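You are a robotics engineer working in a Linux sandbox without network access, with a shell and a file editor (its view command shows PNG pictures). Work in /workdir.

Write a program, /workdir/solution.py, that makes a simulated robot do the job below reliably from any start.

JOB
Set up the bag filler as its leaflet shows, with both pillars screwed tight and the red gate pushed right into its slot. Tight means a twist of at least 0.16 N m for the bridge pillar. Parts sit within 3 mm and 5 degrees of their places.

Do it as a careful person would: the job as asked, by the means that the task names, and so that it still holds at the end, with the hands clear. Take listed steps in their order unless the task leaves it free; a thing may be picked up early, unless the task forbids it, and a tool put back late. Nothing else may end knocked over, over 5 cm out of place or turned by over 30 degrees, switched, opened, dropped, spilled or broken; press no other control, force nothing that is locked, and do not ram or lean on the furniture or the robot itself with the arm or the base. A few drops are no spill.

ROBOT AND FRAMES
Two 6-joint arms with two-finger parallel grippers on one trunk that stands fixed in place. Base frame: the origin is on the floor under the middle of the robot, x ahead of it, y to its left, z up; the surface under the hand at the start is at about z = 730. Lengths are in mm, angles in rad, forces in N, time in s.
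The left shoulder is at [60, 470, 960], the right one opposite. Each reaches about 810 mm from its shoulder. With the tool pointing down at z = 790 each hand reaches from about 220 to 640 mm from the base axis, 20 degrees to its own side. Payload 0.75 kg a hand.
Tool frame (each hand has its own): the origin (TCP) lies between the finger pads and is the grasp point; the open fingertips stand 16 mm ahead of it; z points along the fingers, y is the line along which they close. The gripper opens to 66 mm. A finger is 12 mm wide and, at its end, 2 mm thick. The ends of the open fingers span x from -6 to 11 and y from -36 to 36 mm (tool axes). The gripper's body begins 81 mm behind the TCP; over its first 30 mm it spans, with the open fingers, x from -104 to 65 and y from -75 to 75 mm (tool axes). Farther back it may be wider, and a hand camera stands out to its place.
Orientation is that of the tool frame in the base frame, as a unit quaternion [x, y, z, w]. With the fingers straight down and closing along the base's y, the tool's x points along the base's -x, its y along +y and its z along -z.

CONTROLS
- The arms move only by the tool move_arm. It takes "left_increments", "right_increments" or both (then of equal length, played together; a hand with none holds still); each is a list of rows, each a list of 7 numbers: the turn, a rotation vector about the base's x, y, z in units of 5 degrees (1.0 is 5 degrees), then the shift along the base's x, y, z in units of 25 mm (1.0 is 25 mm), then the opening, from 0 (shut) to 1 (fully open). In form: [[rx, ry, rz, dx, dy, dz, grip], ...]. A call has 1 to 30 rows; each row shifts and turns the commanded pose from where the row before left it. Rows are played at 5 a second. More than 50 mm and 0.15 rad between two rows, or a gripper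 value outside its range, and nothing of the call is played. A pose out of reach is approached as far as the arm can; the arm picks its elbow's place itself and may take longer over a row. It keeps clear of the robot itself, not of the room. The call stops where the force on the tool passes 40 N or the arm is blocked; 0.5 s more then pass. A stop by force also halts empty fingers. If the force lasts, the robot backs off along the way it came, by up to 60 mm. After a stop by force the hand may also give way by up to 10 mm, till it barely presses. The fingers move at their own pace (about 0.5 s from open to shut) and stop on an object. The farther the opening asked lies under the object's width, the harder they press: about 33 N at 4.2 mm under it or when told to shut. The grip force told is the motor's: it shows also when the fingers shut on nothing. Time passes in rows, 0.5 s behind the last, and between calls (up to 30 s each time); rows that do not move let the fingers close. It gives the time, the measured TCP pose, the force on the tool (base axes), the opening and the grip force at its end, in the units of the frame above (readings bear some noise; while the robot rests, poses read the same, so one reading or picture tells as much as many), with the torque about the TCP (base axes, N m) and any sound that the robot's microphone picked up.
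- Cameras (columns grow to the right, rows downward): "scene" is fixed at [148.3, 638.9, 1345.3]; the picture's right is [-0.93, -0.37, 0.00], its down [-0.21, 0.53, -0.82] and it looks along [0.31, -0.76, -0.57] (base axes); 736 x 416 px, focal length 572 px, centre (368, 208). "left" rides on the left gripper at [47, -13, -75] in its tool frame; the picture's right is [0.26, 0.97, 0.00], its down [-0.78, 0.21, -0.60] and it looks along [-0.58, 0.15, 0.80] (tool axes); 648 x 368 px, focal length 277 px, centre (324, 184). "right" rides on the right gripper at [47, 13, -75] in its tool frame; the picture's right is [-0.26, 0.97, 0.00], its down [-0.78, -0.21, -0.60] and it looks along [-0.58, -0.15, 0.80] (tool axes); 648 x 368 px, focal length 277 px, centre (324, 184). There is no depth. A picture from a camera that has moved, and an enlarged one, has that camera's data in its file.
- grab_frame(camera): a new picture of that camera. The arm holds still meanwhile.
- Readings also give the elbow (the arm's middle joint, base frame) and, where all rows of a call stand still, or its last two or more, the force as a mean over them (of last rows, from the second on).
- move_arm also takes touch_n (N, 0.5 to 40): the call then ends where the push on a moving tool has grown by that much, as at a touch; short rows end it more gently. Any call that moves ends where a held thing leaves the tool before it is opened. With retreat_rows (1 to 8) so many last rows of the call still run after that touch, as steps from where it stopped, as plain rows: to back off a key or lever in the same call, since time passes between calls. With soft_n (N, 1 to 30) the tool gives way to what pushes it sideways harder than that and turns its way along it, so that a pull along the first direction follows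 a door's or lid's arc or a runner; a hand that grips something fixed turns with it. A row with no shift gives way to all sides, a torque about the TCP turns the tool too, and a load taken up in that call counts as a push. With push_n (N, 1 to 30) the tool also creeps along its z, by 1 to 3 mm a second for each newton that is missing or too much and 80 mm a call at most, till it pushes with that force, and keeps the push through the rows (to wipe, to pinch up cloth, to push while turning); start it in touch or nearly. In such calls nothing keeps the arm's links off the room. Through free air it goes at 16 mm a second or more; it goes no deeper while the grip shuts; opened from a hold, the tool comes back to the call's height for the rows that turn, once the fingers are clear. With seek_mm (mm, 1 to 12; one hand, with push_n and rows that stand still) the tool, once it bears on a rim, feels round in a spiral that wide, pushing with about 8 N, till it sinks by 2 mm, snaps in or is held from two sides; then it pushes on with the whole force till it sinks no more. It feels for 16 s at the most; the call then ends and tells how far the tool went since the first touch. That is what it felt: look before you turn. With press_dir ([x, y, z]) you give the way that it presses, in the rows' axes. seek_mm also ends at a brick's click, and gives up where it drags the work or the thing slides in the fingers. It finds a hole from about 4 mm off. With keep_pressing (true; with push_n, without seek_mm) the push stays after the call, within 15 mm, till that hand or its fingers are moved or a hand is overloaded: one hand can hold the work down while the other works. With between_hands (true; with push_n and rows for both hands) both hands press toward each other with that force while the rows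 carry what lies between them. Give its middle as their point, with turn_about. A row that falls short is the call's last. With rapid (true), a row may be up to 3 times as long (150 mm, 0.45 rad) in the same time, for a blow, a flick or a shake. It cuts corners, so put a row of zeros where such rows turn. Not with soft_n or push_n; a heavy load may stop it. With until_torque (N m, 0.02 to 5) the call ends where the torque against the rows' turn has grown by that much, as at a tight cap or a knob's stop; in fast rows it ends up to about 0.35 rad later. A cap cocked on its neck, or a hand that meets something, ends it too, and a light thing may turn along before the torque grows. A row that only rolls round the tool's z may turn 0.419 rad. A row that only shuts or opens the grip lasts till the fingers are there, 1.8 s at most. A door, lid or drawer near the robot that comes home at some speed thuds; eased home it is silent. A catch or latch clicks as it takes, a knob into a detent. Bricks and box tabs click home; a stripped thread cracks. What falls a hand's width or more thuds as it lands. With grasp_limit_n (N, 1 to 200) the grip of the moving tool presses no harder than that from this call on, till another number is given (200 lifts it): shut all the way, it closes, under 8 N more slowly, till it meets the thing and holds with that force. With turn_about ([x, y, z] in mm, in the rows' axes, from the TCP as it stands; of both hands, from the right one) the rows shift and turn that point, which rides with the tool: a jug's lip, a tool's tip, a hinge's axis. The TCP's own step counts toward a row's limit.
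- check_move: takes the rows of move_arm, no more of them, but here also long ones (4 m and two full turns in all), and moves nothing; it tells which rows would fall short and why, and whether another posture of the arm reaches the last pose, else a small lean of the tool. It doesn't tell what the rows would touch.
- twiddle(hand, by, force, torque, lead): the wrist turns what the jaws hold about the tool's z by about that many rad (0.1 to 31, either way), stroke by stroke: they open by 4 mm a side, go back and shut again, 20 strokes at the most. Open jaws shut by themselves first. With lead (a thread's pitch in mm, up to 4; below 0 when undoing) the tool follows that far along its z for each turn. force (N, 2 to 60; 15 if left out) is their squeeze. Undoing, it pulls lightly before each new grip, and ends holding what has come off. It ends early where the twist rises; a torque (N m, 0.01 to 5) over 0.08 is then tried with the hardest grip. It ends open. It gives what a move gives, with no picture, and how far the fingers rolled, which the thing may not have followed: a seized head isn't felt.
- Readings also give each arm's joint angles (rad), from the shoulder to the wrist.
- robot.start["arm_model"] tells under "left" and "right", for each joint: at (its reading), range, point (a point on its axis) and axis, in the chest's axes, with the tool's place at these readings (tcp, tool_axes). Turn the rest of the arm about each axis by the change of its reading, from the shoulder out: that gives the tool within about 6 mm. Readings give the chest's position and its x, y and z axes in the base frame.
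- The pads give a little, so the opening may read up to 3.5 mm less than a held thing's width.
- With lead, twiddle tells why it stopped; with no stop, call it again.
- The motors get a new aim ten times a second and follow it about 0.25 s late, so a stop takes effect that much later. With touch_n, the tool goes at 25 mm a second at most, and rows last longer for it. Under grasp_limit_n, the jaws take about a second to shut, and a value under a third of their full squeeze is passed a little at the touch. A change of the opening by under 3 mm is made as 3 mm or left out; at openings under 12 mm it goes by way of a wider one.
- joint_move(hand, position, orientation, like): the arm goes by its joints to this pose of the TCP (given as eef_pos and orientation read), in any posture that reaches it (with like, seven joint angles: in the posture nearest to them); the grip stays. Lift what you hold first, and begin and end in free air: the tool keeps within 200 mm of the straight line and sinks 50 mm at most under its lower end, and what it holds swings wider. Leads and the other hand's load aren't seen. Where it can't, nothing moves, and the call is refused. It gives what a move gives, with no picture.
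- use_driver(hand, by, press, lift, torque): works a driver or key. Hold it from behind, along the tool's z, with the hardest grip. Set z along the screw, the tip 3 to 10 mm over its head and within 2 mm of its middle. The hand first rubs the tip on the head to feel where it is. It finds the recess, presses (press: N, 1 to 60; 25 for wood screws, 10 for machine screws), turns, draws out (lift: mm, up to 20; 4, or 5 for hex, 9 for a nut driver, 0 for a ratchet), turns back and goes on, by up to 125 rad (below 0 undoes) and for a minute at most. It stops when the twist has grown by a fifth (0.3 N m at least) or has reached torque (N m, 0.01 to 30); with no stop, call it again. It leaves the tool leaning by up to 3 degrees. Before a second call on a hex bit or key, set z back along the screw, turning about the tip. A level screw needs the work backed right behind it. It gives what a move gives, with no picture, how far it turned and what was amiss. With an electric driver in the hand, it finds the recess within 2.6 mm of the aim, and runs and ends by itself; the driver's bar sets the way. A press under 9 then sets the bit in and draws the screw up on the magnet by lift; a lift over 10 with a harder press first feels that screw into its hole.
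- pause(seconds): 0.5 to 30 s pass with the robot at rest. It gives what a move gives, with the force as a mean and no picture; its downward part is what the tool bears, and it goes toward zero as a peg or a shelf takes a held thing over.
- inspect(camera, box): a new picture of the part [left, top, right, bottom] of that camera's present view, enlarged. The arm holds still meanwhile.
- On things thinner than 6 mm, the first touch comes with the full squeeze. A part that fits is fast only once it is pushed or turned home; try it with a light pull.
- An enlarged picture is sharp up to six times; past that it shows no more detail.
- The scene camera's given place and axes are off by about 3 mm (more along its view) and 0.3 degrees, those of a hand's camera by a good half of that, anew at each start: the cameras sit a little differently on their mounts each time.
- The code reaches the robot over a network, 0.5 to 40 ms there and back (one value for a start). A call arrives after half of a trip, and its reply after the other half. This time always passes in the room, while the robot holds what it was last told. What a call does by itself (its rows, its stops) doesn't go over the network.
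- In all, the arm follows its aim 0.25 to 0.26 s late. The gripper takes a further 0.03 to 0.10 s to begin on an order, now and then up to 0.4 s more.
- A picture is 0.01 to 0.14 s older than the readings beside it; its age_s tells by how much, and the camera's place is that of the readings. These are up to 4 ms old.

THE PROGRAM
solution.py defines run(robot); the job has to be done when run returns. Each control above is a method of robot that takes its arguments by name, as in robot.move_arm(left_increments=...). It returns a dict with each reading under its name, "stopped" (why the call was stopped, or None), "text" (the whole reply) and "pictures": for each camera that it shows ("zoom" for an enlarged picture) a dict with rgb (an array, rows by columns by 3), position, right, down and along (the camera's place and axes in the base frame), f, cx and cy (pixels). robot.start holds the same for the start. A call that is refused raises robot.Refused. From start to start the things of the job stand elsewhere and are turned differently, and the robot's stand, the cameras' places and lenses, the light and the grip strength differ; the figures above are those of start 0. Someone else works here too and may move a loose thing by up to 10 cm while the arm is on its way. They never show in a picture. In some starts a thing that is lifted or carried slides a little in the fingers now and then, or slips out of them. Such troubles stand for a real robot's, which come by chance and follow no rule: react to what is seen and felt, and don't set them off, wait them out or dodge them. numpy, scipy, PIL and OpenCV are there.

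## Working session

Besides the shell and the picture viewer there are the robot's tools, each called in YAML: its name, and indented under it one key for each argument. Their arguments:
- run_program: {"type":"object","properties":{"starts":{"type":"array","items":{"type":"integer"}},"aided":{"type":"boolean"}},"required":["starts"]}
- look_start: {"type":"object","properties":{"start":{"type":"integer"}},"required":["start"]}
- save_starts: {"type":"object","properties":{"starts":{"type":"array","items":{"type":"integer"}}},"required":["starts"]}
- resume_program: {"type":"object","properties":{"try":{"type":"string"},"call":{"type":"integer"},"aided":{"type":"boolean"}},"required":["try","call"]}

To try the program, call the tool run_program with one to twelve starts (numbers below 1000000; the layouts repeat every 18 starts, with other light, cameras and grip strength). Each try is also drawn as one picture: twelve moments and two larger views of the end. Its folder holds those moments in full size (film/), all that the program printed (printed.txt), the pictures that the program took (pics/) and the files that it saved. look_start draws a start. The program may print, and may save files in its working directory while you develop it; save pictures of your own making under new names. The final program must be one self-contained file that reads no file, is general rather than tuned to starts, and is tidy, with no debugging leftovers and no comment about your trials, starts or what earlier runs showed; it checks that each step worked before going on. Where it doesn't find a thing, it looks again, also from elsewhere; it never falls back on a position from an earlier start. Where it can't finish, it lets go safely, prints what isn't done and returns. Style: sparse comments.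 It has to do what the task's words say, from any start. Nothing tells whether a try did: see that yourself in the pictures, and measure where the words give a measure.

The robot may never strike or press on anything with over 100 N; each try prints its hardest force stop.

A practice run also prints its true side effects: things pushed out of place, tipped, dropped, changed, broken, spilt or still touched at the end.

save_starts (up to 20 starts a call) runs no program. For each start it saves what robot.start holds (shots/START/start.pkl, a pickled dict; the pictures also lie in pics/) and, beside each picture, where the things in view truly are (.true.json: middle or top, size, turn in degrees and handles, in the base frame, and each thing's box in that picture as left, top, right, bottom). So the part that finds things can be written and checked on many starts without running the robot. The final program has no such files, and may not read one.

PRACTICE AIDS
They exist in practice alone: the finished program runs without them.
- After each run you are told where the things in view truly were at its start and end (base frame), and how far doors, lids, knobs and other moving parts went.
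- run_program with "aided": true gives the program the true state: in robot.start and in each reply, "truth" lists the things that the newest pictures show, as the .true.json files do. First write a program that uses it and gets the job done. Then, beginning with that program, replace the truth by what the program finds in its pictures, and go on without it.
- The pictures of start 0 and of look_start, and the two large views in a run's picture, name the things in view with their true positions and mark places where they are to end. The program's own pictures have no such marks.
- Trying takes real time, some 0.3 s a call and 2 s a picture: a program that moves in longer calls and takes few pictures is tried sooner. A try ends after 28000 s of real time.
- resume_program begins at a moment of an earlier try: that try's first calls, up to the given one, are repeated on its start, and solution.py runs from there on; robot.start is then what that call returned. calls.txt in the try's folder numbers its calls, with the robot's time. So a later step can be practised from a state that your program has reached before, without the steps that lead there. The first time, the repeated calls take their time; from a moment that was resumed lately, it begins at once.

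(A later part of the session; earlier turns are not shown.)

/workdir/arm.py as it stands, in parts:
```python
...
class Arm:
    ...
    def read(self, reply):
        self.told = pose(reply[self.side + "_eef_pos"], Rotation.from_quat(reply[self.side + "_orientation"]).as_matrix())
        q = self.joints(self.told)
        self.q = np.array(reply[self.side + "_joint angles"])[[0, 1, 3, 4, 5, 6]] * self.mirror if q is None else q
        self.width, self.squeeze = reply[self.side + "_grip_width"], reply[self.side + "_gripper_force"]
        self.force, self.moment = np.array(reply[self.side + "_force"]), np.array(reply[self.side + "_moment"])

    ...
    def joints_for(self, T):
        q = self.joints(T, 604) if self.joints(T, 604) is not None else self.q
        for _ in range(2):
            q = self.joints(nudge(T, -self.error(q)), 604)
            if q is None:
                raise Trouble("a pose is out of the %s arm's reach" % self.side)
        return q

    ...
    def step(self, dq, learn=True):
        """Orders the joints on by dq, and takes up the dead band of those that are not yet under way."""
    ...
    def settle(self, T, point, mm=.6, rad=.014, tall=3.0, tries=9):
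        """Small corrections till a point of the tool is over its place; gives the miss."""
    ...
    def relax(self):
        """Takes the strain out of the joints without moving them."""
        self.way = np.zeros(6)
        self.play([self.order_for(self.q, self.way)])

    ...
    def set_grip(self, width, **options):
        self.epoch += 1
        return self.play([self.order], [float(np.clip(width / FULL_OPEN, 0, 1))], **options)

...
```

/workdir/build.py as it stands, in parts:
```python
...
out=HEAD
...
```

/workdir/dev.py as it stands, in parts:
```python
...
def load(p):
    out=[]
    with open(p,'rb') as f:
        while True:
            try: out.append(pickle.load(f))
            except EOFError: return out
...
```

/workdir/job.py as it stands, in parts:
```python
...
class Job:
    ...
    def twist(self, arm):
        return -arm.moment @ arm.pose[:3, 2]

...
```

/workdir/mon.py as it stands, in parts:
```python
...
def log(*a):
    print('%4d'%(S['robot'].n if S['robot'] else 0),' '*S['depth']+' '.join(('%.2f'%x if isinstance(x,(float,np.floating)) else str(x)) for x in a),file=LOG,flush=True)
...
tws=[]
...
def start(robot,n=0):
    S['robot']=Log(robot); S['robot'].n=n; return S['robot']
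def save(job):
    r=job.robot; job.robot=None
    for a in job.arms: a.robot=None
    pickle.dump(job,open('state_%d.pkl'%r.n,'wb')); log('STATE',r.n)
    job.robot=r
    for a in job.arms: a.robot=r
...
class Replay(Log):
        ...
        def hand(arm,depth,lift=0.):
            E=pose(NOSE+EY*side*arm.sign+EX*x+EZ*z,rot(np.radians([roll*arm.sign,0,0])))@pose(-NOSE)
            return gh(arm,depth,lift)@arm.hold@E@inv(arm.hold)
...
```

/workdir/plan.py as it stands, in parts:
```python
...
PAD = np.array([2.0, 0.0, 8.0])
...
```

run_program:
  starts: [93,94,95,96,97,98,99,100,101,102,103,104]

```text
start 93: the program ran to its end; ended at 743 s after 539 calls; force stops 0; side effects: none; picture: runs/068_start93/film.png
truly, at the start (base frame, mm): catch cup middle [370.0, 153.0, 758.0], turned -90.0 degrees; hopper bridge middle [320.0, 0.0, 760.0], turned -90.0 degrees; slide gate middle [356.0, 228.0, 763.0], turned -90.0 degrees; button hopper middle [490.0, -190.0, 782.0], turned -90.0 degrees; hopper cover middle [350.0, -190.0, 754.0], turned -90.0 degrees; bridge pillar middle [500.0, 215.0, 788.0], turned -90.0 degrees; bridge pillar middle [500.0, 155.0, 788.0], turned -90.0 degrees; filler board middle [400.0, 0.0, 744.0], turned -90.0 degrees; filler base middle [460.0, 0.0, 753.0], turned -90.0 degrees; bag filler leaflet middle [696.0, 85.0, 863.0], turned -85.0 degrees
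truly, at the end (base frame, mm): catch cup middle [460.0, 1.0, 774.0], turned -109.0 degrees; hopper bridge middle [456.0, 0.0, 840.0], turned -90.0 degrees; slide gate middle [442.0, 0.0, 854.0], turned -90.0 degrees; button hopper middle [462.0, 0.0, 882.0], turned -54.0 degrees; hopper cover middle [462.0, -1.0, 925.0], turned -42.0 degrees; bridge pillar middle [460.0, 69.0, 805.0], turned -105.0 degrees; bridge pillar middle [461.0, -67.0, 805.0], turned -140.0 degrees
The bag filler is set up.

start 94: the program ran to its end; ended at 850 s after 682 calls; force stops 0; side effects: none; picture: runs/068_start94/film.png
truly, at the start (base frame, mm): catch cup middle [420.0, 153.0, 758.0], turned -90.0 degrees; hopper bridge middle [370.0, 0.0, 760.0], turned -90.0 degrees; slide gate middle [406.0, 228.0, 763.0], turned -90.0 degrees; button hopper middle [540.0, -190.0, 782.0], turned -90.0 degrees; hopper cover middle [379.0, -180.0, 754.0], turned 103.0 degrees; bridge pillar middle [550.0, 215.0, 788.0], turned -90.0 degrees; bridge pillar middle [550.0, 155.0, 788.0], turned -90.0 degrees; filler board middle [450.0, 0.0, 744.0], turned -90.0 degrees; filler base middle [510.0, 0.0, 753.0], turned -90.0 degrees; bag filler leaflet middle [769.0, 24.0, 863.0], turned -102.0 degrees
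truly, at the end (base frame, mm): catch cup middle [511.0, 0.0, 774.0], turned -124.0 degrees; hopper bridge middle [506.0, 0.0, 840.0], turned -90.0 degrees; slide gate middle [491.0, -1.0, 854.0], turned -90.0 degrees; button hopper middle [511.0, -1.0, 882.0], turned -55.0 degrees; hopper cover middle [510.0, -1.0, 925.0], turned -162.0 degrees; bridge pillar middle [510.0, 68.0, 805.0], turned -108.0 degrees; bridge pillar middle [510.0, -68.0, 805.0], turned -153.0 degrees
The bag filler is set up.

start 95: the program ran to its end; ended at 1096 s after 909 calls; force stops 0; side effects: none; picture: runs/068_start95/film.png
truly, at the start (base frame, mm): catch cup middle [420.0, 103.0, 758.0], turned -90.0 degrees; hopper bridge middle [370.0, -50.0, 760.0], turned -90.0 degrees; slide gate middle [406.0, 178.0, 763.0], turned -90.0 degrees; button hopper middle [540.0, -240.0, 782.0], turned -90.0 degrees; hopper cover middle [330.0, -206.0, 754.0], turned -163.0 degrees; bridge pillar middle [550.0, 165.0, 788.0], turned -90.0 degrees; bridge pillar middle [550.0, 105.0, 788.0], turned -90.0 degrees; filler board middle [450.0, -50.0, 744.0], turned -90.0 degrees; filler base middle [510.0, -50.0, 753.0], turned -90.0 degrees; bag filler leaflet middle [736.0, -89.0, 863.0], turned -86.0 degrees
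truly, at the end (base frame, mm): catch cup middle [511.0, -49.0, 774.0], turned -153.0 degrees; hopper bridge middle [506.0, -49.0, 840.0], turned -90.0 degrees; slide gate middle [492.0, -49.0, 854.0], turned -90.0 degrees; button hopper middle [510.0, -49.0, 882.0], turned -56.0 degrees; hopper cover middle [510.0, -49.0, 925.0], turned -101.0 degrees; bridge pillar middle [511.0, -117.0, 805.0], turned -133.0 degrees; bridge pillar middle [510.0, 19.0, 805.0], turned -95.0 degrees
The bag filler is set up.

start 96: the program ran to its end; ended at 925 s after 767 calls; force stops 0; side effects: none; picture: runs/068_start96/film.png
truly, at the start (base frame, mm): catch cup middle [478.0, 44.0, 758.0], turned -121.0 degrees; hopper bridge middle [370.0, -100.0, 760.0], turned -90.0 degrees; slide gate middle [406.0, 128.0, 763.0], turned -90.0 degrees; button hopper middle [540.0, -290.0, 782.0], turned -90.0 degrees; hopper cover middle [400.0, -273.0, 754.0], turned 113.0 degrees; bridge pillar middle [550.0, 115.0, 788.0], turned -90.0 degrees; bridge pillar middle [550.0, 55.0, 788.0], turned -90.0 degrees; filler board middle [450.0, -100.0, 744.0], turned -90.0 degrees; filler base middle [510.0, -100.0, 753.0], turned -90.0 degrees
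truly, at the end (base frame, mm): catch cup middle [511.0, -98.0, 774.0], turned -152.0 degrees; hopper bridge middle [506.0, -98.0, 840.0], turned -90.0 degrees; slide gate middle [492.0, -98.0, 854.0], turned -90.0 degrees; button hopper middle [511.0, -99.0, 882.0], turned -45.0 degrees; hopper cover middle [512.0, -98.0, 925.0], turned 77.0 degrees; bridge pillar middle [511.0, -167.0, 805.0], turned -145.0 degrees; bridge pillar middle [510.0, -31.0, 805.0], turned -93.0 degrees; filler board middle [451.0, -99.0, 744.0], turned -90.0 degrees
The bag filler is set up.

start 97: the program ran to its end; ended at 692 s after 517 calls; force stops 0; side effects: none; picture: runs/068_start97/film.png
truly, at the start (base frame, mm): catch cup middle [422.0, -5.0, 758.0], turned -90.0 degrees; hopper bridge middle [320.0, -150.0, 760.0], turned -90.0 degrees; slide gate middle [355.0, 78.0, 763.0], turned -90.0 degrees; button hopper middle [490.0, -340.0, 782.0], turned -90.0 degrees; hopper cover middle [337.0, -355.0, 754.0], turned -48.0 degrees; bridge pillar middle [500.0, 65.0, 788.0], turned -90.0 degrees; bridge pillar middle [500.0, 5.0, 788.0], turned -90.0 degrees; filler base middle [460.0, -150.0, 753.0], turned -90.0 degrees; filler board middle [400.0, -150.0, 744.0], turned -90.0 degrees; bag filler leaflet middle [700.0, -56.0, 863.0], turned -96.0 degrees
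truly, at the end (base frame, mm): catch cup middle [461.0, -149.0, 774.0], turned -128.0 degrees; hopper bridge middle [456.0, -149.0, 840.0], turned -90.0 degrees; slide gate middle [442.0, -149.0, 854.0], turned -90.0 degrees; button hopper middle [461.0, -148.0, 882.0], turned -69.0 degrees; hopper cover middle [461.0, -149.0, 925.0], turned -24.0 degrees; bridge pillar middle [460.0, -81.0, 805.0], turned -132.0 degrees; bridge pillar middle [461.0, -217.0, 805.0], turned -112.0 degrees; filler board middle [401.0, -149.0, 744.0], turned -90.0 degrees; filler base middle [460.0, -149.0, 753.0], turned -90.0 degrees
The bag filler is set up.

start 98: the program ran to its end; ended at 891 s after 740 calls; force stops 0; side effects: none; picture: runs/068_start98/film.png
truly, at the start (base frame, mm): catch cup middle [420.0, 103.0, 758.0], turned -90.0 degrees; hopper bridge middle [370.0, -50.0, 760.0], turned -90.0 degrees; slide gate middle [406.0, 178.0, 763.0], turned -90.0 degrees; button hopper middle [540.0, -240.0, 782.0], turned -90.0 degrees; hopper cover middle [345.0, -231.0, 754.0], turned -151.0 degrees; bridge pillar middle [550.0, 165.0, 788.0], turned -90.0 degrees; bridge pillar middle [550.0, 105.0, 788.0], turned -90.0 degrees; filler board middle [450.0, -50.0, 744.0], turned -90.0 degrees; filler base middle [510.0, -50.0, 753.0], turned -90.0 degrees
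truly, at the end (base frame, mm): catch cup middle [510.0, -49.0, 774.0], turned -139.0 degrees; hopper bridge middle [505.0, -50.0, 840.0], turned -90.0 degrees; slide gate middle [491.0, -49.0, 854.0], turned -90.0 degrees; button hopper middle [510.0, -49.0, 882.0], turned -56.0 degrees; hopper cover middle [510.0, -49.0, 925.0], turned -79.0 degrees; bridge pillar middle [510.0, -118.0, 805.0], turned -128.0 degrees; bridge pillar middle [510.0, 18.0, 805.0], turned -97.0 degrees
The bag filler is set up.

start 99: the program ran to its end; ended at 799 s after 634 calls; force stops 0; side effects: none; picture: runs/068_start99/film.png
truly, at the start (base frame, mm): catch cup middle [370.0, 53.0, 758.0], turned -90.0 degrees; hopper bridge middle [320.0, -100.0, 760.0], turned -90.0 degrees; slide gate middle [356.0, 128.0, 763.0], turned -90.0 degrees; button hopper middle [490.0, -290.0, 782.0], turned -90.0 degrees; hopper cover middle [364.0, -270.0, 754.0], turned 94.0 degrees; bridge pillar middle [500.0, 115.0, 788.0], turned -90.0 degrees; bridge pillar middle [500.0, 55.0, 788.0], turned -90.0 degrees; filler board middle [400.0, -100.0, 744.0], turned -90.0 degrees; filler base middle [460.0, -100.0, 753.0], turned -90.0 degrees; bag filler leaflet middle [687.0, -124.0, 863.0], turned -89.0 degrees
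truly, at the end (base frame, mm): catch cup middle [462.0, -98.0, 774.0], turned -129.0 degrees; hopper bridge middle [457.0, -98.0, 840.0], turned -90.0 degrees; slide gate middle [443.0, -98.0, 854.0], turned -91.0 degrees; button hopper middle [462.0, -99.0, 882.0], turned -77.0 degrees; hopper cover middle [462.0, -100.0, 925.0], turned 106.0 degrees; bridge pillar middle [461.0, -31.0, 805.0], turned -91.0 degrees; bridge pillar middle [461.0, -167.0, 805.0], turned -168.0 degrees; filler board middle [401.0, -99.0, 744.0], turned -90.0 degrees; filler base middle [461.0, -99.0, 753.0], turned -90.0 degrees
The bag filler is set up.

start 100: the program ran to its end; ended at 1009 s after 812 calls; force stops 0; side effects: none; picture: runs/068_start100/film.png
truly, at the start (base frame, mm): catch cup middle [436.0, 97.0, 758.0], turned -54.0 degrees; hopper bridge middle [355.0, -45.0, 758.0], turned 47.0 degrees; slide gate middle [406.0, 178.0, 763.0], turned -90.0 degrees; button hopper middle [540.0, -240.0, 782.0], turned -90.0 degrees; hopper cover middle [357.0, -187.0, 754.0], turned 0.0 degrees; bridge pillar middle [550.0, 165.0, 788.0], turned -90.0 degrees; bridge pillar middle [550.0, 105.0, 788.0], turned -90.0 degrees; filler board middle [450.0, -50.0, 744.0], turned -90.0 degrees; filler base middle [510.0, -50.0, 753.0], turned -90.0 degrees
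truly, at the end (base frame, mm): catch cup middle [512.0, -49.0, 774.0], turned -104.0 degrees; hopper bridge middle [507.0, -49.0, 840.0], turned -90.0 degrees; slide gate middle [493.0, -49.0, 854.0], turned -91.0 degrees; button hopper middle [512.0, -50.0, 882.0], turned -88.0 degrees; hopper cover middle [513.0, -49.0, 925.0], turned 48.0 degrees; bridge pillar middle [512.0, -118.0, 805.0], turned -139.0 degrees; bridge pillar middle [511.0, 18.0, 805.0], turned -101.0 degrees
The bag filler is set up.

start 101: the program ran to its end; ended at 855 s after 681 calls; force stops 0; side effects: none; picture: runs/068_start101/film.png
truly, at the start (base frame, mm): catch cup middle [400.0, 45.0, 758.0], turned -56.0 degrees; hopper bridge middle [320.0, -100.0, 760.0], turned -90.0 degrees; slide gate middle [356.0, 128.0, 763.0], turned -90.0 degrees; button hopper middle [490.0, -290.0, 782.0], turned -90.0 degrees; hopper cover middle [376.0, -280.0, 754.0], turned 176.0 degrees; bridge pillar middle [500.0, 115.0, 788.0], turned -90.0 degrees; bridge pillar middle [500.0, 55.0, 788.0], turned -90.0 degrees; filler base middle [460.0, -100.0, 753.0], turned -90.0 degrees; filler board middle [400.0, -100.0, 744.0], turned -90.0 degrees; bag filler leaflet middle [725.0, -38.0, 863.0], turned -90.0 degrees
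truly, at the end (base frame, mm): catch cup middle [461.0, -98.0, 774.0], turned -98.0 degrees; hopper bridge middle [456.0, -98.0, 840.0], turned -91.0 degrees; slide gate middle [442.0, -98.0, 854.0], turned -91.0 degrees; button hopper middle [460.0, -98.0, 882.0], turned -101.0 degrees; hopper cover middle [460.0, -98.0, 925.0], turned 175.0 degrees; bridge pillar middle [461.0, -31.0, 805.0], turned -98.0 degrees; bridge pillar middle [459.0, -167.0, 805.0], turned -74.0 degrees; filler board middle [401.0, -99.0, 744.0], turned -90.0 degrees; filler base middle [460.0, -99.0, 753.0], turned -91.0 degrees
The bag filler is set up.

start 102: the program ran to its end; ended at 801 s after 598 calls; force stops 0; side effects: none; picture: runs/068_start102/film.png
truly, at the start (base frame, mm): catch cup middle [415.0, 139.0, 758.0], turned 178.0 degrees; hopper bridge middle [309.0, 15.0, 760.0], turned 95.0 degrees; slide gate middle [355.0, 228.0, 763.0], turned -90.0 degrees; button hopper middle [490.0, -190.0, 782.0], turned -90.0 degrees; hopper cover middle [313.0, -189.0, 754.0], turned 116.0 degrees; bridge pillar middle [500.0, 215.0, 788.0], turned -90.0 degrees; bridge pillar middle [500.0, 155.0, 788.0], turned -90.0 degrees; filler board middle [400.0, 0.0, 744.0], turned -90.0 degrees; filler base middle [460.0, 0.0, 753.0], turned -90.0 degrees
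truly, at the end (base frame, mm): catch cup middle [460.0, 0.0, 774.0], turned 159.0 degrees; hopper bridge middle [456.0, 1.0, 840.0], turned -90.0 degrees; slide gate middle [442.0, 0.0, 854.0], turned -90.0 degrees; button hopper middle [461.0, 1.0, 882.0], turned -100.0 degrees; hopper cover middle [462.0, 0.0, 925.0], turned 20.0 degrees; bridge pillar middle [460.0, 68.0, 805.0], turned -106.0 degrees; bridge pillar middle [461.0, -68.0, 805.0], turned -45.0 degrees
The bag filler is set up.

start 103: the program ran to its end; ended at 871 s after 677 calls; force stops 0; side effects: none; picture: runs/068_start103/film.png
truly, at the start (base frame, mm): catch cup middle [370.0, 53.0, 758.0], turned -90.0 degrees; hopper bridge middle [320.0, -100.0, 760.0], turned -90.0 degrees; slide gate middle [355.0, 128.0, 763.0], turned -90.0 degrees; button hopper middle [490.0, -290.0, 782.0], turned -90.0 degrees; hopper cover middle [337.0, -270.0, 754.0], turned 86.0 degrees; bridge pillar middle [500.0, 115.0, 788.0], turned -90.0 degrees; bridge pillar middle [500.0, 55.0, 788.0], turned -90.0 degrees; filler board middle [400.0, -100.0, 744.0], turned -90.0 degrees; filler base middle [460.0, -100.0, 753.0], turned -90.0 degrees; bag filler leaflet middle [708.0, -53.0, 863.0], turned -93.0 degrees
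truly, at the end (base frame, mm): catch cup middle [462.0, -98.0, 774.0], turned -129.0 degrees; hopper bridge middle [457.0, -98.0, 840.0], turned -90.0 degrees; slide gate middle [442.0, -98.0, 854.0], turned -91.0 degrees; button hopper middle [461.0, -98.0, 882.0], turned -45.0 degrees; hopper cover middle [461.0, -98.0, 925.0], turned 133.0 degrees; bridge pillar middle [462.0, -30.0, 805.0], turned -91.0 degrees; bridge pillar middle [461.0, -166.0, 805.0], turned -133.0 degrees; filler board middle [401.0, -99.0, 744.0], turned -90.0 degrees; filler base middle [461.0, -98.0, 753.0], turned -90.0 degrees
The bag filler is set up.

start 104: the program ran to its end; ended at 1084 s after 977 calls; force stops 0; side effects: none; picture: runs/068_start104/film.png
truly, at the start (base frame, mm): catch cup middle [484.0, 145.0, 758.0], turned -78.0 degrees; hopper bridge middle [324.0, -16.0, 758.0], turned 99.0 degrees; slide gate middle [406.0, 228.0, 763.0], turned -90.0 degrees; button hopper middle [540.0, -190.0, 782.0], turned -90.0 degrees; hopper cover middle [423.0, -192.0, 754.0], turned 70.0 degrees; bridge pillar middle [550.0, 215.0, 788.0], turned -90.0 degrees; bridge pillar middle [550.0, 155.0, 788.0], turned -90.0 degrees; filler board middle [450.0, 0.0, 744.0], turned -90.0 degrees; filler base middle [510.0, 0.0, 753.0], turned -90.0 degrees
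truly, at the end (base frame, mm): catch cup middle [514.0, -1.0, 774.0], turned -85.0 degrees; hopper bridge middle [508.0, 0.0, 840.0], turned -90.0 degrees; slide gate middle [494.0, 0.0, 854.0], turned -90.0 degrees; button hopper middle [514.0, 1.0, 882.0], turned -43.0 degrees; hopper cover middle [515.0, 1.0, 925.0], turned -25.0 degrees; bridge pillar middle [513.0, 68.0, 805.0], turned -119.0 degrees; bridge pillar middle [513.0, -68.0, 805.0], turned 177.0 degrees
The bag filler is set up.
```

```bash
cd /workdir && cp solution.py tmp/final_v3.py && python3 endstat.py 068; grep -h -A1 TIGHTEN runs/067_start8[1-6]/mon.txt | grep -v -E '^--|look|grip|settle|height' | sed 's/  */ /g' | cut -c1-200
```

```text
0
mean nan
sd nan
 165 TIGHTEN 0.28 [0.09 0.17 0.22 0.2 0.19 0.23 0.16 0.18 0.17 0.12 0.14 0.16 0.19 0.26 0.22 0.24 0.25 0.24 0.26 0.29 0.27 0.26 0.24 0.33]
 377 TIGHTEN 0.29 [0.1 0.16 0.1 0.12 0.14 0.13 0.04 0.13 0.18 0.2 0.22 0.22 0.21 0.23 0.19 0.23 0.26 0.21 0.37]
 187 TIGHTEN 0.06 [ 0.05 0.02 0.01 0.03 0.03 0.05 0.07 0.06 0.07 0.03 0.02 0.06 -0.01 0.06 0.02 0.01 0.04 0.03]
 209 TIGHTEN 0.30 [0.03 0.14 0.07 0.11 0.24 0.25 0.25 0.26 0.3 0.31]
 424 TIGHTEN 0.02 [ 0.03 0.01 -0. 0.01 -0.11 -0.08 -0.05 -0.06 -0.1 -0.07 -0.04 -0.02 -0.1 -0.05 -0.05 -0.05 -0.06 -0.07]
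 470 TIGHTEN 0.26 [ 0.03 0.03 0.03 0.04 -0.06 0.14 0.05 0.1 0.1 0.2 0.14 0.15 0.17 0.14 0.11 0.25 0.17 0.25 0.18 0.19 0.16 0.15 0.24 0.16 0.28 0.24 0.16 0.19 0.24 0.19 0.22 0.19]
 514 TIGHTEN 0.24 [ 0.09 0.15 0.19 0.2 0.18 0.27 0.22 0.22 0.18 0.2 0.15 0.21 0.17 0.11 0.08 0.07 0.07 -0.03 -0.05 0.03 0.09 0.15 0.24 0.17 0.22 0.24 0.23 0.23 0.16 0.14 0.23 0.15]
 530 TIGHTEN 0.24 [0.08 0.17 0.21 0.21 0.21 0.28]
 146 TIGHTEN 0.11 [ 0.11 0.05 0.01 -0.01 0.02 0.05 0.1 0.11 0.09 0.08 0.09 0.09 0.09 0.1 0.06 0.09 0.1 0.1 ]
 177 TIGHTEN 0.14 [-0.01 -0. -0.03 0.01 -0. -0.01 -0. -0.04 0.03 -0. 0.06 0.1 0.07 0.06 0.14 0.11 0.13 0.12 0.15]
 205 TIGHTEN 0.29 [0.04 0.17 0.21 0.21 0.15 0.17 0.22 0.22 0.25 0.26 0.31]
 408 TIGHTEN 0.28 [0.11 0.15 0.18 0.19 0.15 0.12 0.11 0.11 0.02 0.14 0.11 0.18 0.19 0.3 0.26]
 159 TIGHTEN 0.10 [ 0.08 0.01 -0.02 0.03 0.06 0.06 0.06 0.01 0.04 0.03 0.08 0.07 0.12 0.08 0.03 0.09 0.04 0.08]
 188 TIGHTEN 0.29 [0.07 0.18 0.23 0.18 0.08 0.18 0.26 0.23 0.28 0.25 0.26 0.28 0.26 0.31]
 319 TIGHTEN 0.30 [0.14 0.2 0.19 0.19 0.2 0.21 0.14 0.18 0.2 0.24 0.24 0.28 0.31]
 139 TIGHTEN 0.11 [ 0.07 0.06 -0.04 0.05 0.06 0.04 0.07 0.1 0.1 0.08 0.07 0.09 0.11 0.04 -0.02 0.11 0.1 0.08]
 163 TIGHTEN 0.29 [0.1 0.16 0.13 0.14 0.09 0.16 0.17 0.22 0.25 0.26 0.27 0.25 0.3 0.29]
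 371 TIGHTEN 0.29 [0.05 0.01 0.05 0.06 0.09 0.15 0.15 0.23 0.22 0.2 0.17 0.24 0.22 0.19 0.23 0.22 0.16 0.19 0.26 0.27 0.25 0.3 0.25 0.25 0.29 0.29]
 225 TIGHTEN 0.31 [0.14 0.19 0.1 0.2 0.2 0.16 0.2 0.19 0.22 0.19 0.28 0.24 0.21 0.27 0.21 0.28 0.26 0.22 0.19 0.24 0.18 0.12 0.08 0.11 0.07 0.2 0.25 0.28 0.25 0.3 0.32]
 422 TIGHTEN 0.29 [0.05 0.16 0.17 0.23 0.19 0.26 0.23 0.25 0.26 0.32]/workdir/endstat.py:21: RuntimeWarning: Mean of empty slice
  R=np.array(rows); print(len(R)); print('mean',np.nanmean(R,0).round(2).tolist()); print('sd',np.nanstd(R,0).round(2).tolist()); print('max',np.nanmax(np.linalg.norm(R,axis=2),0).round(2))
numpy/lib/_nanfunctions_impl.py:2015: RuntimeWarning: Degrees of freedom <= 0 for slice.
  var = nanvar(a, axis=axis, dtype=dtype, out=out, ddof=ddof,
Traceback (most recent call last):
  File "/workdir/endstat.py", line 21, in <module>
    R=np.array(rows); print(len(R)); print('mean',np.nanmean(R,0).round(2).tolist()); print('sd',np.nanstd(R,0).round(2).tolist()); print('max',np.nanmax(np.linalg.norm(R,axis=2),0).round(2))
                                                                                                                                                          ~~~~~~~~~~~~~~^^^^^^^^^^
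numpy.exceptions.AxisError: axis 2 is out of bounds for array of dimension 1
```

```bash
cd /workdir && grep -il -E 'undo|loosen|breakaway' *.py tmp/*.py | head; ls runs | sed 's/_start.*//' | uniq -c | awk '{printf "%s:%s ",$2,$1}'; python3 - <<'E'
import json,glob
f=sorted(glob.glob('shots/*/*.true.json')+glob.glob('shots/*/pics/*.true.json'))[0]
d=json.load(open(f)); t=d['things'] if isinstance(d,dict) else d
print([x for x in t if 'pillar' in x['name']][:1]); print([k for k in d] if isinstance(d,dict) else '')
E
sed -n 80,140p mon.py; cat dev.py
```

```text
002:1 003:1 004:2 005:1 006:3 007:4 008:2 009:1 010:1 011:4 012:1 013:1 014:1 015:1 016:1 017:1 018:1 019:1 020:1 021:1 022:1 023:1 024:1 025:1 026:1 027:1 028:1 029:1 030:4 031:1 032:4 033:1 034:1 035:1 036:1 037:1 038:1 039:1 040:1 041:1 042:4 043:1 044:8 045:1 046:12 047:1 048:1 049:1 050:1 051:1 052:1 053:1 054:1 055:1 056:2 057:12 058:12 059:12 060:8 061:8 062:12 063:12 064:8 065:6 066:6 067:12 068:12 r015:1 [{'name': 'bridge pillar', 'centre': [500.0, 165.0, 788.0], 'size': [24.0, 24.0, 99.0], 'yaw': -90.0, 'tilt': 0, 'foot_top_z': [739.0, 838.0], 'box': [270, 154, 291, 194]}]
['time_s', 'things']
        print('all done')
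    except: log(traceback.format_exc())
    class R: robot=S['robot']
    truth(R); log('END')
for n in('mount','set_pillar','slide_gate','prepare','finish','lift','travel','bring','enter_slot'): wrap(Job,n)
def att_a(st,r,job,*a,**k): save(job)
wrap(Job,'attempt',att_a)
wrap(J,'plan_strokes',lambda st,r,*a: log('STROKES',r[0].side,round(np.degrees(np.arccos(np.clip(-r[1][2,2],-1,1)))),np.degrees(r[2]),np.degrees(r[3])))
for n in('put','release','screw','survey'): wrap(Job,n,None,lambda *a,n=n,**k: log(n.upper()))
def zoom(job,arm,at,name,w=160):
    cam=arm.pose@arm.mount; C=apply(inv(cam),at); u,v=C[:2]/C[2]*277+[324,184]; h=w*368//648
    box=[int(np.clip(u-w/2,0,648-w)),int(np.clip(v-h/2,0,368-h))]; box+=[box[0]+w,box[1]+h]
    z=arm.picture(box); cv2.imwrite(name+'.png',z.rgb.astype(np.uint8)[...,::-1]); cv2.imwrite(name+'o.png',draw(z,cam,job.things())[...,::-1])
    pickle.dump((z,cam,[(t.name,t.T) for t in job.things()]),open(name+'.pkl','wb'))
def start(robot,n=0):
    S['robot']=Log(robot); S['robot'].n=n; return S['robot']
def save(job):
    r=job.robot; job.robot=None
    for a in job.arms: a.robot=None
    pickle.dump(job,open('state_%d.pkl'%r.n,'wb')); log('STATE',r.n)
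    job.robot=r
    for a in job.arms: a.robot=r
def restore(robot,folder,n):
    job=pickle.load(open('/workdir/runs/%s/state_%d.pkl'%(folder,n),'rb')); job.robot=start(robot,n)
    for a in job.arms:
        a.robot=job.robot; a.going=getattr(a,'going',np.zeros(6))
        if not hasattr(a,'lens'): a.lens=Picture(load('/workdir/runs/%s/log.pkl'%folder)[0][2]['pictures'][a.side])
    for t in [job.board,job.base,*job.parts]: t.shape=SHAPES[t.name]; t.last=getattr(t,'last',None)
    job.blind=getattr(job,'blind',0); job.hold_seen=False; job.stages=getattr(job,'stages',[])
    return job
class Replay(Log):
    def __init__(s,robot,folder,upto):
        s.old=load('/workdir/runs/%s/log.pkl'%folder)[:upto+1]; s.r=robot; s.start=s.old[0][2]; s.Refused=robot.Refused if robot else Exception
        s.f=open('log.pkl','wb'); s.n=0; s.put('start',{},s.start)
    def __getattr__(s,name):
        def f(**k):
            s.n+=1
            if s.n<len(s.old):
                assert s.old[s.n][0]==name,(s.n,name,s.old[s.n][0])
                k,r=s.old[s.n][1:]
            else: r=getattr(s.r,name)(**k)
            s.put(name,k,r); return r
        return f
def replay(robot,folder,n):
    S['robot']=Replay(robot,folder,n); return S['robot']
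def yaws(job):
    tr=job.robot.grab_frame(camera='scene')['truth']
    return [(t['name'].split()[-1],[int(c) for c in t['centre'][:2]],int(t['yaw']+90)) for t in tr if 'base' in t['name'] or ('pillar' in t['name'] and t['foot_top_z'][0]>750)]
wrap(Job,'draw_out',lambda st,r,job,arm: log('DRAWN',S['robot'].n-st,nose(job),'true',tnose(job.robot.last['truth'])),lambda *a:S['robot'].n)
wrap(Job,'push_gate',lambda st,r,job,arm: log('PUSHED',S['robot'].n-st,'depth',job.gate_depth()),lambda *a:S['robot'].n)
def gate_trials(job,errors):
    seat = job.mounted[job.bridge] @ pose(MOUTH - NOSE + EX * SLOT_DEPTH)
    for a in sorted(job.arms,key=lambda a:a is not job.busy): job.travel(a,job.home(a))
    hd=pose(GRIPS['gate'][0].point); seat=seat@hd@pose(R=rot(EY*DIP*1.3))@inv(hd); arm=job.bring(job.gate,seat); save(job); gh=job.gate_hand
    for side,roll,z,x in errors:
        def hand(arm,depth,lift=0.):
            E=pose(NOSE+EY*side*arm.sign+EX*x+EZ*z,rot(np.radians([roll*arm.sign,0,0])))@pose(-NOSE)
            return gh(arm,depth,lift)@arm.hold@E@inv(arm.hold)
        job.gate_hand=hand
        try:
            job.enter_slot(arm); del job.gate_hand
import numpy as np, pickle
from scipy.spatial.transform import Rotation as Ro
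np.set_printoptions(precision=2,suppress=True,linewidth=200)
class Log:
    def __init__(s,robot):
        s.r=robot; s.start=robot.start; s.Refused=robot.Refused; s.f=open('log.pkl','wb'); s.n=0
        s.put('start',{},robot.start)
    def put(s,name,k,r):
        pickle.dump((name,k,r),s.f); s.f.flush()
    def __getattr__(s,name):
        def f(**k):
            s.n+=1
            r=getattr(s.r,name)(**k); s.put(name,k,r)
            if name!='inspect': s.last=r
            return r
        return f
def load(p):
    out=[]
    with open(p,'rb') as f:
        while True:
            try: out.append(pickle.load(f))
            except EOFError: return out
D=Ro.from_quat([0,1,0,0])
class Simple:
    def __init__(s,robot):
        s.r=robot; st=robot.start
        s.cmd={h:[np.array(st[h+'_eef_pos']),Ro.from_quat(st[h+'_orientation'])] for h in('left','right')}
    def mv(s,h,p,R=None,g=1,n=None,quiet=True,**k):
        cmd=s.cmd
        p=np.array(p,float); R=cmd[h][1] if R is None else R
        d=p-cmd[h][0]; w=(R*cmd[h][1].inv()).as_rotvec()
        n=n or int(max(1,np.ceil(np.linalg.norm(d)/25),np.ceil(np.linalg.norm(w)/0.12)))
        r=s.r.move_arm(**{h+'_increments':[list(w/n/np.radians(5))+list(d/n/25)+[g]]*n},**k)
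        cmd[h]=[p,R]
        if not quiet or r['stopped']: print(h,p,'t',r['t'],'err',np.array(r[h+'_eef_pos'])-p,np.degrees((Ro.from_quat(r[h+'_orientation'])*R.inv()).as_rotvec()),'F',r[h+'_force'],r[h+'_moment'],r['stopped'])
        return r
def ori(az,tilt,roll=0):
    return Ro.from_euler('z',az,degrees=True)*Ro.from_euler('y',-tilt,degrees=True)*D*Ro.from_euler('z',roll,degrees=True)
def projp(pic,P):
    d=np.atleast_2d(P)-np.array(pic['position']); z=d@np.array(pic['along'])
    return np.c_[pic['cx']+pic['f']*(d@np.array(pic['right']))/z,pic['cy']+pic['f']*(d@np.array(pic['down']))/z]
def rayp(pic,u,v):
    return np.array(pic['along'])+np.array(pic['right'])*(u-pic['cx'])/pic['f']+np.array(pic['down'])*(v-pic['cy'])/pic['f']
def atz(pic,u,v,z):
    d=rayp(pic,u,v);o=np.array(pic['position']); return o+d*(z-o[2])/d[2]
```

```bash
cd /workdir && cat > undo.py <<'E'
"""dev: measures the twist that undoes a pillar after the job has tightened it"""
from mon import *
def state(job,arm,y):
    tr=job.robot.grab_frame(camera=arm.side)['truth']; tr=tr['things'] if isinstance(tr,dict) else tr
    p=[t for t in tr if 'pillar' in t['name'] and t['foot_top_z'][0]>750 and abs(t['centre'][1]-y)<20]; b=[t for t in tr if t['name']=='filler base']
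    return (p[0]['yaw'] if p else np.nan),(b[0]['yaw'] if b else np.nan)
def install():
    tighten=Job.tighten
    def f(job,arm,hand,wanted,most):
        y=hand(0)[1,3]; s0=state(job,arm,y)
        r=tighten(job,arm,hand,wanted,most)
        if r<wanted: return r
        log('UNDO from',s0,'to',state(job,arm,y))
        arm.settle(hand(.6),PAD,1,.02,8); arm.set_grip(0,grasp_limit_n=200)
        last=arm.joints_for(hand(.6)); out=[]
        for k in range(1,46):
            q=arm.joints_for(hand(.6-.015*k-.015*max(k-30,0),min(k,3))); arm.step(q-last,learn=False); last=q
            a=Job.twist(job,arm); arm.read(job.robot.pause(seconds=1)); b=Job.twist(job,arm)
            out.append((a,b,*state(job,arm,y)))
        tws.clear(); np.save('undo%d.npy'%len(job.mounted),out)
        log('UNDONE',np.array(out)[:,1]); arm.relax(); arm.set_grip(40)
        return r
    Job.tighten=f
    steps=Job.steps; Job.steps=lambda job: steps(job)[:3]+steps(job)[-1:]
def go(robot):
    try: J.run(start(robot))
    except: log(traceback.format_exc())
E
cat > solution.py <<'E'
import sys; sys.path.insert(0,'/workdir')
from undo import *
install()
run=go
E
```

```text
(no output)
```

run_program:
  starts: [82,84,85,86]
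  aided: true

```text
start 82: the program ran to its end; ended at 1001 s after 904 calls; force stops 0; side effects: none; picture: runs/069_start82/film.png
truly, at the start (base frame, mm): catch cup middle [436.0, 97.0, 758.0], turned -54.0 degrees; hopper bridge middle [355.0, -45.0, 758.0], turned 47.0 degrees; slide gate middle [406.0, 178.0, 763.0], turned -90.0 degrees; button hopper middle [540.0, -240.0, 782.0], turned -90.0 degrees; hopper cover middle [357.0, -187.0, 754.0], turned 0.0 degrees; bridge pillar middle [550.0, 165.0, 788.0], turned -90.0 degrees; bridge pillar middle [550.0, 105.0, 788.0], turned -90.0 degrees; filler board middle [450.0, -50.0, 744.0], turned -90.0 degrees; filler base middle [510.0, -50.0, 753.0], turned -90.0 degrees
truly, at the end (base frame, mm): catch cup middle [437.0, 98.0, 758.0], turned -54.0 degrees; hopper bridge middle [357.0, -45.0, 758.0], turned 48.0 degrees; slide gate middle [407.0, 179.0, 763.0], turned -90.0 degrees; button hopper middle [541.0, -239.0, 782.0], turned -90.0 degrees; hopper cover middle [358.0, -187.0, 754.0], turned 0.0 degrees; bridge pillar middle [511.0, -115.0, 805.0], turned -90.0 degrees; bridge pillar middle [506.0, 20.0, 805.0], turned -71.0 degrees
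The bag filler is set up.

start 84: the program ran to its end; ended at 745 s after 595 calls; force stops 0; side effects: none; picture: runs/069_start84/film.png
truly, at the start (base frame, mm): catch cup middle [415.0, 139.0, 758.0], turned 178.0 degrees; hopper bridge middle [309.0, 14.0, 760.0], turned 95.0 degrees; slide gate middle [356.0, 228.0, 763.0], turned -90.0 degrees; button hopper middle [490.0, -190.0, 782.0], turned -90.0 degrees; hopper cover middle [313.0, -189.0, 754.0], turned 116.0 degrees; bridge pillar middle [500.0, 215.0, 788.0], turned -90.0 degrees; bridge pillar middle [500.0, 155.0, 788.0], turned -90.0 degrees; filler board middle [400.0, 0.0, 744.0], turned -90.0 degrees; filler base middle [460.0, 0.0, 753.0], turned -90.0 degrees
truly, at the end (base frame, mm): catch cup middle [417.0, 139.0, 758.0], turned 178.0 degrees; hopper bridge middle [311.0, 14.0, 760.0], turned 95.0 degrees; slide gate middle [358.0, 228.0, 763.0], turned -90.0 degrees; button hopper middle [492.0, -190.0, 782.0], turned -90.0 degrees; hopper cover middle [315.0, -189.0, 754.0], turned 116.0 degrees; bridge pillar middle [462.0, 67.0, 805.0], turned -56.0 degrees; bridge pillar middle [460.0, -69.0, 805.0], turned 5.0 degrees
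The bag filler is set up.

start 85: the program ran to its end; ended at 746 s after 620 calls; force stops 0; side effects: none; picture: runs/069_start85/film.png
truly, at the start (base frame, mm): catch cup middle [370.0, 53.0, 758.0], turned -90.0 degrees; hopper bridge middle [320.0, -100.0, 760.0], turned -90.0 degrees; slide gate middle [355.0, 128.0, 763.0], turned -90.0 degrees; button hopper middle [490.0, -290.0, 782.0], turned -90.0 degrees; hopper cover middle [337.0, -270.0, 754.0], turned 86.0 degrees; bridge pillar middle [500.0, 115.0, 788.0], turned -90.0 degrees; bridge pillar middle [500.0, 55.0, 788.0], turned -90.0 degrees; filler base middle [460.0, -100.0, 753.0], turned -90.0 degrees; filler board middle [400.0, -100.0, 744.0], turned -90.0 degrees; bag filler leaflet middle [708.0, -53.0, 863.0], turned -93.0 degrees
truly, at the end (base frame, mm): catch cup middle [371.0, 54.0, 758.0], turned -90.0 degrees; hopper bridge middle [321.0, -100.0, 760.0], turned -90.0 degrees; slide gate middle [356.0, 129.0, 763.0], turned -90.0 degrees; button hopper middle [491.0, -289.0, 782.0], turned -90.0 degrees; hopper cover middle [338.0, -269.0, 754.0], turned 86.0 degrees; bridge pillar middle [460.0, -31.0, 805.0], turned -59.0 degrees; bridge pillar middle [461.0, -167.0, 805.0], turned -87.0 degrees; filler board middle [401.0, -99.0, 744.0], turned -90.0 degrees; filler base middle [461.0, -99.0, 753.0], turned -90.0 degrees
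The bag filler is set up.

start 86: the program ran to its end; ended at 861 s after 760 calls; force stops 0; side effects: none; picture: runs/069_start86/film.png
truly, at the start (base frame, mm): catch cup middle [484.0, 145.0, 758.0], turned -78.0 degrees; hopper bridge middle [324.0, -16.0, 758.0], turned 99.0 degrees; slide gate middle [406.0, 228.0, 763.0], turned -90.0 degrees; button hopper middle [540.0, -190.0, 782.0], turned -90.0 degrees; hopper cover middle [423.0, -192.0, 754.0], turned 70.0 degrees; bridge pillar middle [550.0, 215.0, 788.0], turned -90.0 degrees; bridge pillar middle [550.0, 155.0, 788.0], turned -90.0 degrees; filler board middle [450.0, 0.0, 744.0], turned -90.0 degrees; filler base middle [510.0, 0.0, 753.0], turned -90.0 degrees
truly, at the end (base frame, mm): catch cup middle [485.0, 144.0, 758.0], turned -78.0 degrees; hopper bridge middle [324.0, -17.0, 758.0], turned 99.0 degrees; slide gate middle [406.0, 227.0, 763.0], turned -90.0 degrees; button hopper middle [540.0, -191.0, 782.0], turned -90.0 degrees; hopper cover middle [423.0, -193.0, 754.0], turned 70.0 degrees; bridge pillar middle [511.0, 66.0, 805.0], turned -56.0 degrees; bridge pillar middle [509.0, -70.0, 805.0], turned -123.0 degrees
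The bag filler is set up.
```

```bash
cd /workdir && cp tmp/final_v3.py solution.py && grep -h 'UNDO from' runs/069*/mon.txt; cat > pl.py <<'E'
import numpy as np,glob,cv2,sys
fs=sorted(glob.glob('runs/%s*/undo*.npy'%sys.argv[1])); W,H=460,260
ims=[]
for f in fs:
    d=np.load(f); im=np.full((H,W,3),255,np.uint8)
    Y=lambda v:int(40-v*500); X=lambda k:int(20+k*9.5)
    for v in (0,-.1,-.2,-.3): cv2.line(im,(0,Y(v)),(W,Y(v)),(200,200,200)); cv2.putText(im,'%.1f'%v,(0,Y(v)),0,.35,(0,0,0))
    for c,col,fn in((0,(200,200,255),Y),(1,(0,0,255),Y),(2,(255,0,0),lambda v:int(250-v*4)),(3,(0,160,0),lambda v:int(250-v*4))):
        v=d[:,c]-(d[0,c] if c>1 else 0); v=(v+180)%360-180
        pts=[(X(k),fn(x)) for k,x in enumerate(v) if np.isfinite(x)]
        cv2.polylines(im,[np.array(pts,np.int32)],False,col,1)
    cv2.putText(im,f[5:],(30,15),0,.45,(0,0,0)); ims.append(im)
while len(ims)%4: ims.append(ims[0]*0)
cv2.imwrite('tmp/a.png',np.vstack([np.hstack(ims[i:i+4]) for i in range(0,len(ims),4)]))
E
python3 pl.py 069
```

```text
 216    UNDO from (-140.0, -90.0) to (-143.0, -90.0)
 760    UNDO from (-93.0, -90.0) to (-93.0, -90.0)
 166    UNDO from (-44.0, -91.0) to (-47.0, -91.0)
 448    UNDO from (-105.0, -91.0) to (-107.0, -91.0)
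 138    UNDO from (-126.0, -90.0) to (-127.0, -90.0)
 476    UNDO from (-88.0, -90.0) to (-94.0, -90.0)
 262    UNDO from (-165.0, -91.0) to (-168.0, -91.0)
 616    UNDO from (-94.0, -91.0) to (-102.0, -91.0)
```

View /workdir/tmp/a.png

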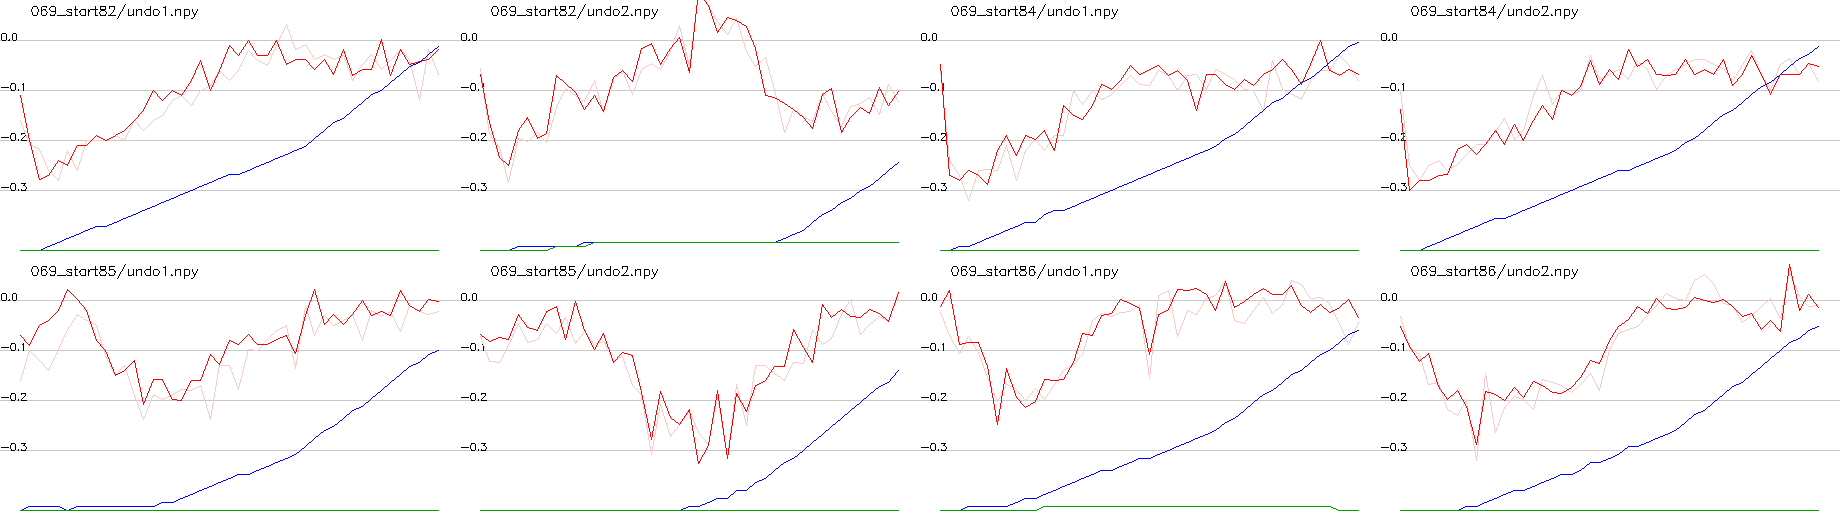

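```bash
cd /workdir && cat > ft.py <<'E'
import numpy as np,glob,sys
for f in sorted(glob.glob('runs/%s*/undo*.npy'%sys.argv[1])):
    d=np.load(f); th=((d[:,2]-d[:,3])-(d[0,2]-d[0,3])+180)%360-180; ok=np.isfinite(th)&(th>=1); t=th[ok]; m=-(d[ok,0]+d[ok,1])/2
    def fit(slope=None):
        best=(9,)
        for t0 in np.arange(4,35,.25):
            r=np.maximum(t0-t,0)
            if slope is None: x=np.linalg.lstsq(np.c_[r,1+0*r],m,rcond=None)[0]
            else: x=np.array([slope,np.mean(m-slope*r)])
            e=np.sqrt(np.mean((x[0]*r+x[1]-m)**2))
            if e<best[0]: best=(e,t0,*x,x[0]*t0)
        return np.round(best,3)
    print(f[5:],fit(),fit(.0125)[[0,1,4]])
E
python3 ft.py 069; grep -h TIGHTEN runs/069*/mon.txt | awk '$3>.2' | sed 's/  */ /g' | cut -c1-200
```

```text
069_start82/undo1.npy [1.50e-02 2.00e+01 1.20e-02 3.80e-02 2.36e-01] [1.50e-02 1.95e+01 2.44e-01]
069_start82/undo2.npy [2.200e-02 1.875e+01 3.000e-03 1.130e-01 5.800e-02] [0.023 4.    0.05 ]
069_start84/undo1.npy [1.80e-02 1.70e+01 1.30e-02 7.40e-02 2.26e-01] [ 0.018 17.5    0.219]
069_start84/undo2.npy [1.70e-02 1.75e+01 1.30e-02 6.20e-02 2.30e-01] [1.700e-02 1.825e+01 2.280e-01]
069_start85/undo1.npy [4.30e-02 2.85e+01 4.00e-03 1.90e-02 1.16e-01] [0.053 9.75  0.122]
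069_start85/undo2.npy [3.200e-02 2.025e+01 1.200e-02 3.000e-02 2.430e-01] [ 0.032 19.75   0.247]
069_start86/undo1.npy [3.600e-02 1.375e+01 1.300e-02 7.000e-03 1.770e-01] [ 0.036 14.     0.175]
069_start86/undo2.npy [2.800e-02 1.975e+01 1.300e-02 6.000e-03 2.580e-01] [ 0.028 20.25   0.253]
 215 TIGHTEN 0.29 [0.09 0.16 0.09 0.16 0.16 0.18 0.24 0.25 0.27 0.27 0.29 0.24 0.28 0.3 ]
 697 TIGHTEN 0.24 [ 0.07 0.19 0.22 0.17 0.16 0.17 0.16 0.19 0.21 0.21 0.15 0.19 0.25 0.23 0.19 0.14 0.14 0.16 0.12 0.08 0.07 0.02 -0. 0.01 0.11 0.19 0.18 0.18 0.17 0.19 0.19 0.27 0.21
 736 TIGHTEN 0.25 [ 0.08 -0.07 0.07 0.09 0.17 0.19 0.2 0.27 0.23 0.26 0.2 0.23 0.2 0.29 0.12 0.16 0.13 0.11 0.1 0. 0.01 0.1 0.19 0.12 0.16 0.28]
 759 TIGHTEN 0.26 [0.08 0.04 0.07 0.11 0.17 0.23 0.23 0.23 0.28]
 165 TIGHTEN 0.29 [0.14 0.23 0.22 0.17 0.12 0.17 0.23 0.24 0.25 0.29 0.26 0.3 0.28]
 447 TIGHTEN 0.29 [0.13 0.27 0.19 0.21 0.17 0.16 0.22 0.21 0.24 0.26 0.26 0.26 0.25 0.33]
 137 TIGHTEN 0.29 [0.15 0.26 0.29 0.29]
 475 TIGHTEN 0.28 [0.12 0.17 0.12 0.07 0.09 0.09 0.17 0.13 0.22 0.2 0.26 0.27 0.25 0.23 0.24 0.21 0.25 0.27 0.28 0.28]
 261 TIGHTEN 0.30 [0.14 0.17 0.22 0.26 0.27 0.32]
 615 TIGHTEN 0.29 [0.11 0.17 0.18 0.26 0.27 0.28 0.26 0.27 0.27 0.26 0.27 0.31]
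```

```bash
cd /workdir && for d in runs/067*; do echo -n "$(basename $d) $(grep -m1 -o 'board \[[^]]*\]' $d/mon.txt | sed 's/  */ /g') "; grep -h STROKES $d/mon.txt | awk '{printf "%s t%s h%.0f s%.0f | ",$3,$4,$5,$6}'; echo; done; sed -n '/ 6[3-9][0-9] /p;/ 7[0-6][0-9] /p' runs/069_start82/mon.txt | grep -E 'look|TIGHTEN|height|grip 0' | sed 's/  */ /g' | cut -c1-190 | tail -22
```

```text
067_start81 board [407.43 -99.97 739. ] right t0 h122 s170 | right t12 h92 s90 | 
067_start82 board [452.47 -42.42 739. ] right t0 h124 s170 | left t24 h-9 s70 | 
067_start83 board [405.09 -96.69 739. ] right t0 h122 s170 | right t16 h93 s90 | 
067_start84 board [397.74 -7.01 739. ] right t0 h130 s170 | left t0 h40 s170 | 
067_start85 board [402.99 -98.34 739. ] right t0 h122 s170 | right t16 h93 s90 | 
067_start86 board [447.9 3.17 739. ] right t16 h87 s90 | left t16 h4 s90 | 
067_start87 board [ 447.1 -107.23 739. ] right t0 h118 s170 | right t20 h78 s70 | 
067_start88 board [ 446.72 -148.05 739. ] right t0 h114 s170 | right t16 h86 s90 | 
067_start89 board [405.41 -97.2 739. ] right t0 h122 s170 | right t16 h92 s90 | 
067_start90 board [396. -45.73 739. ] right t0 h127 s170 | left t16 h-4 s90 | 
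067_start91 board [445.32 -39.84 739. ] right t0 h125 s170 | left t24 h-10 s70 | 
067_start92 board [ 397.28 -101.93 739. ] right t0 h122 s170 | right t16 h93 s90 | 
 647 TIGHTEN 0.00 [-0.03 -0.02 -0.03 -0.03 -0. -0.05 -0. -0.04 0.01 -0.03 -0.03 -0.05 -0.03 -0.04 -0.04 -0.13 -0.09 -0.06]
 651 grip 0 23.20 13.00 shift [ 0.21 0.01 0.1 0.14 -0.01 -0.08]
 656 look 86 l [512.3 26.7 824.7] surp [-0.16 0.25 0.06 0.04 0.02 0.04] base [ 0.02 -0.05 -0.01] cam 1.00/140 base 0.75/132
 656 height 0.00
 661 grip 0 22.40 26.10 shift [ 0.17 0.55 -0.16 0.05 -0.02 0.09]
 697 TIGHTEN 0.24 [ 0.07 0.19 0.22 0.17 0.16 0.17 0.16 0.19 0.21 0.21 0.15 0.19 0.25 0.23 0.19 0.14 0.14 0.16 0.12 0.08 0.07 0.02 -0. 0.01 0.11 0.19 0.18 0.18 0.17 0.19 0.19 0.27 0.21
 701 grip 0 23.20 12.40 shift [ 0.23 0.25 -0.02 0.29 0.08 -0.16]
 706 look 87 l [512. 26. 824.5] surp [-0.19 0.26 0.09 0.05 0.01 0.04] base [-0.33 0.28 0.07] cam 1.00/138 base 0.76/135
 706 height 0.00
 708 grip 0 22.80 26.00 shift [-0.12 -0.9 0.5 -0.12 0.11 0.31]
 736 TIGHTEN 0.25 [ 0.08 -0.07 0.07 0.09 0.17 0.19 0.2 0.27 0.23 0.26 0.2 0.23 0.2 0.29 0.12 0.16 0.13 0.11 0.1 0. 0.01 0.1 0.19 0.12 0.16 0.28]
 741 grip 0 23.20 12.50 shift [-0.02 -0.88 0.51 -0.14 0.01 0.1 ]
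 746 look 88 l [511.1 26.3 824.9] surp [-0.25 0.1 -0.16 -0.01 0.04 0.04] base [0.01 0.13 0.1 ] cam 1.00/140 base 0.75/134
 746 height 0.07
 748 grip 0 22.80 26.30 shift [ 0.5 -0.65 0.2 -0.07 -0.27 0.17]
 759 TIGHTEN 0.26 [0.08 0.04 0.07 0.11 0.17 0.23 0.23 0.23 0.28]
 763 grip 0 22.40 26.20 shift [ 0.22 0.97 -0.08 -0.25 0.23 -0.07]
```

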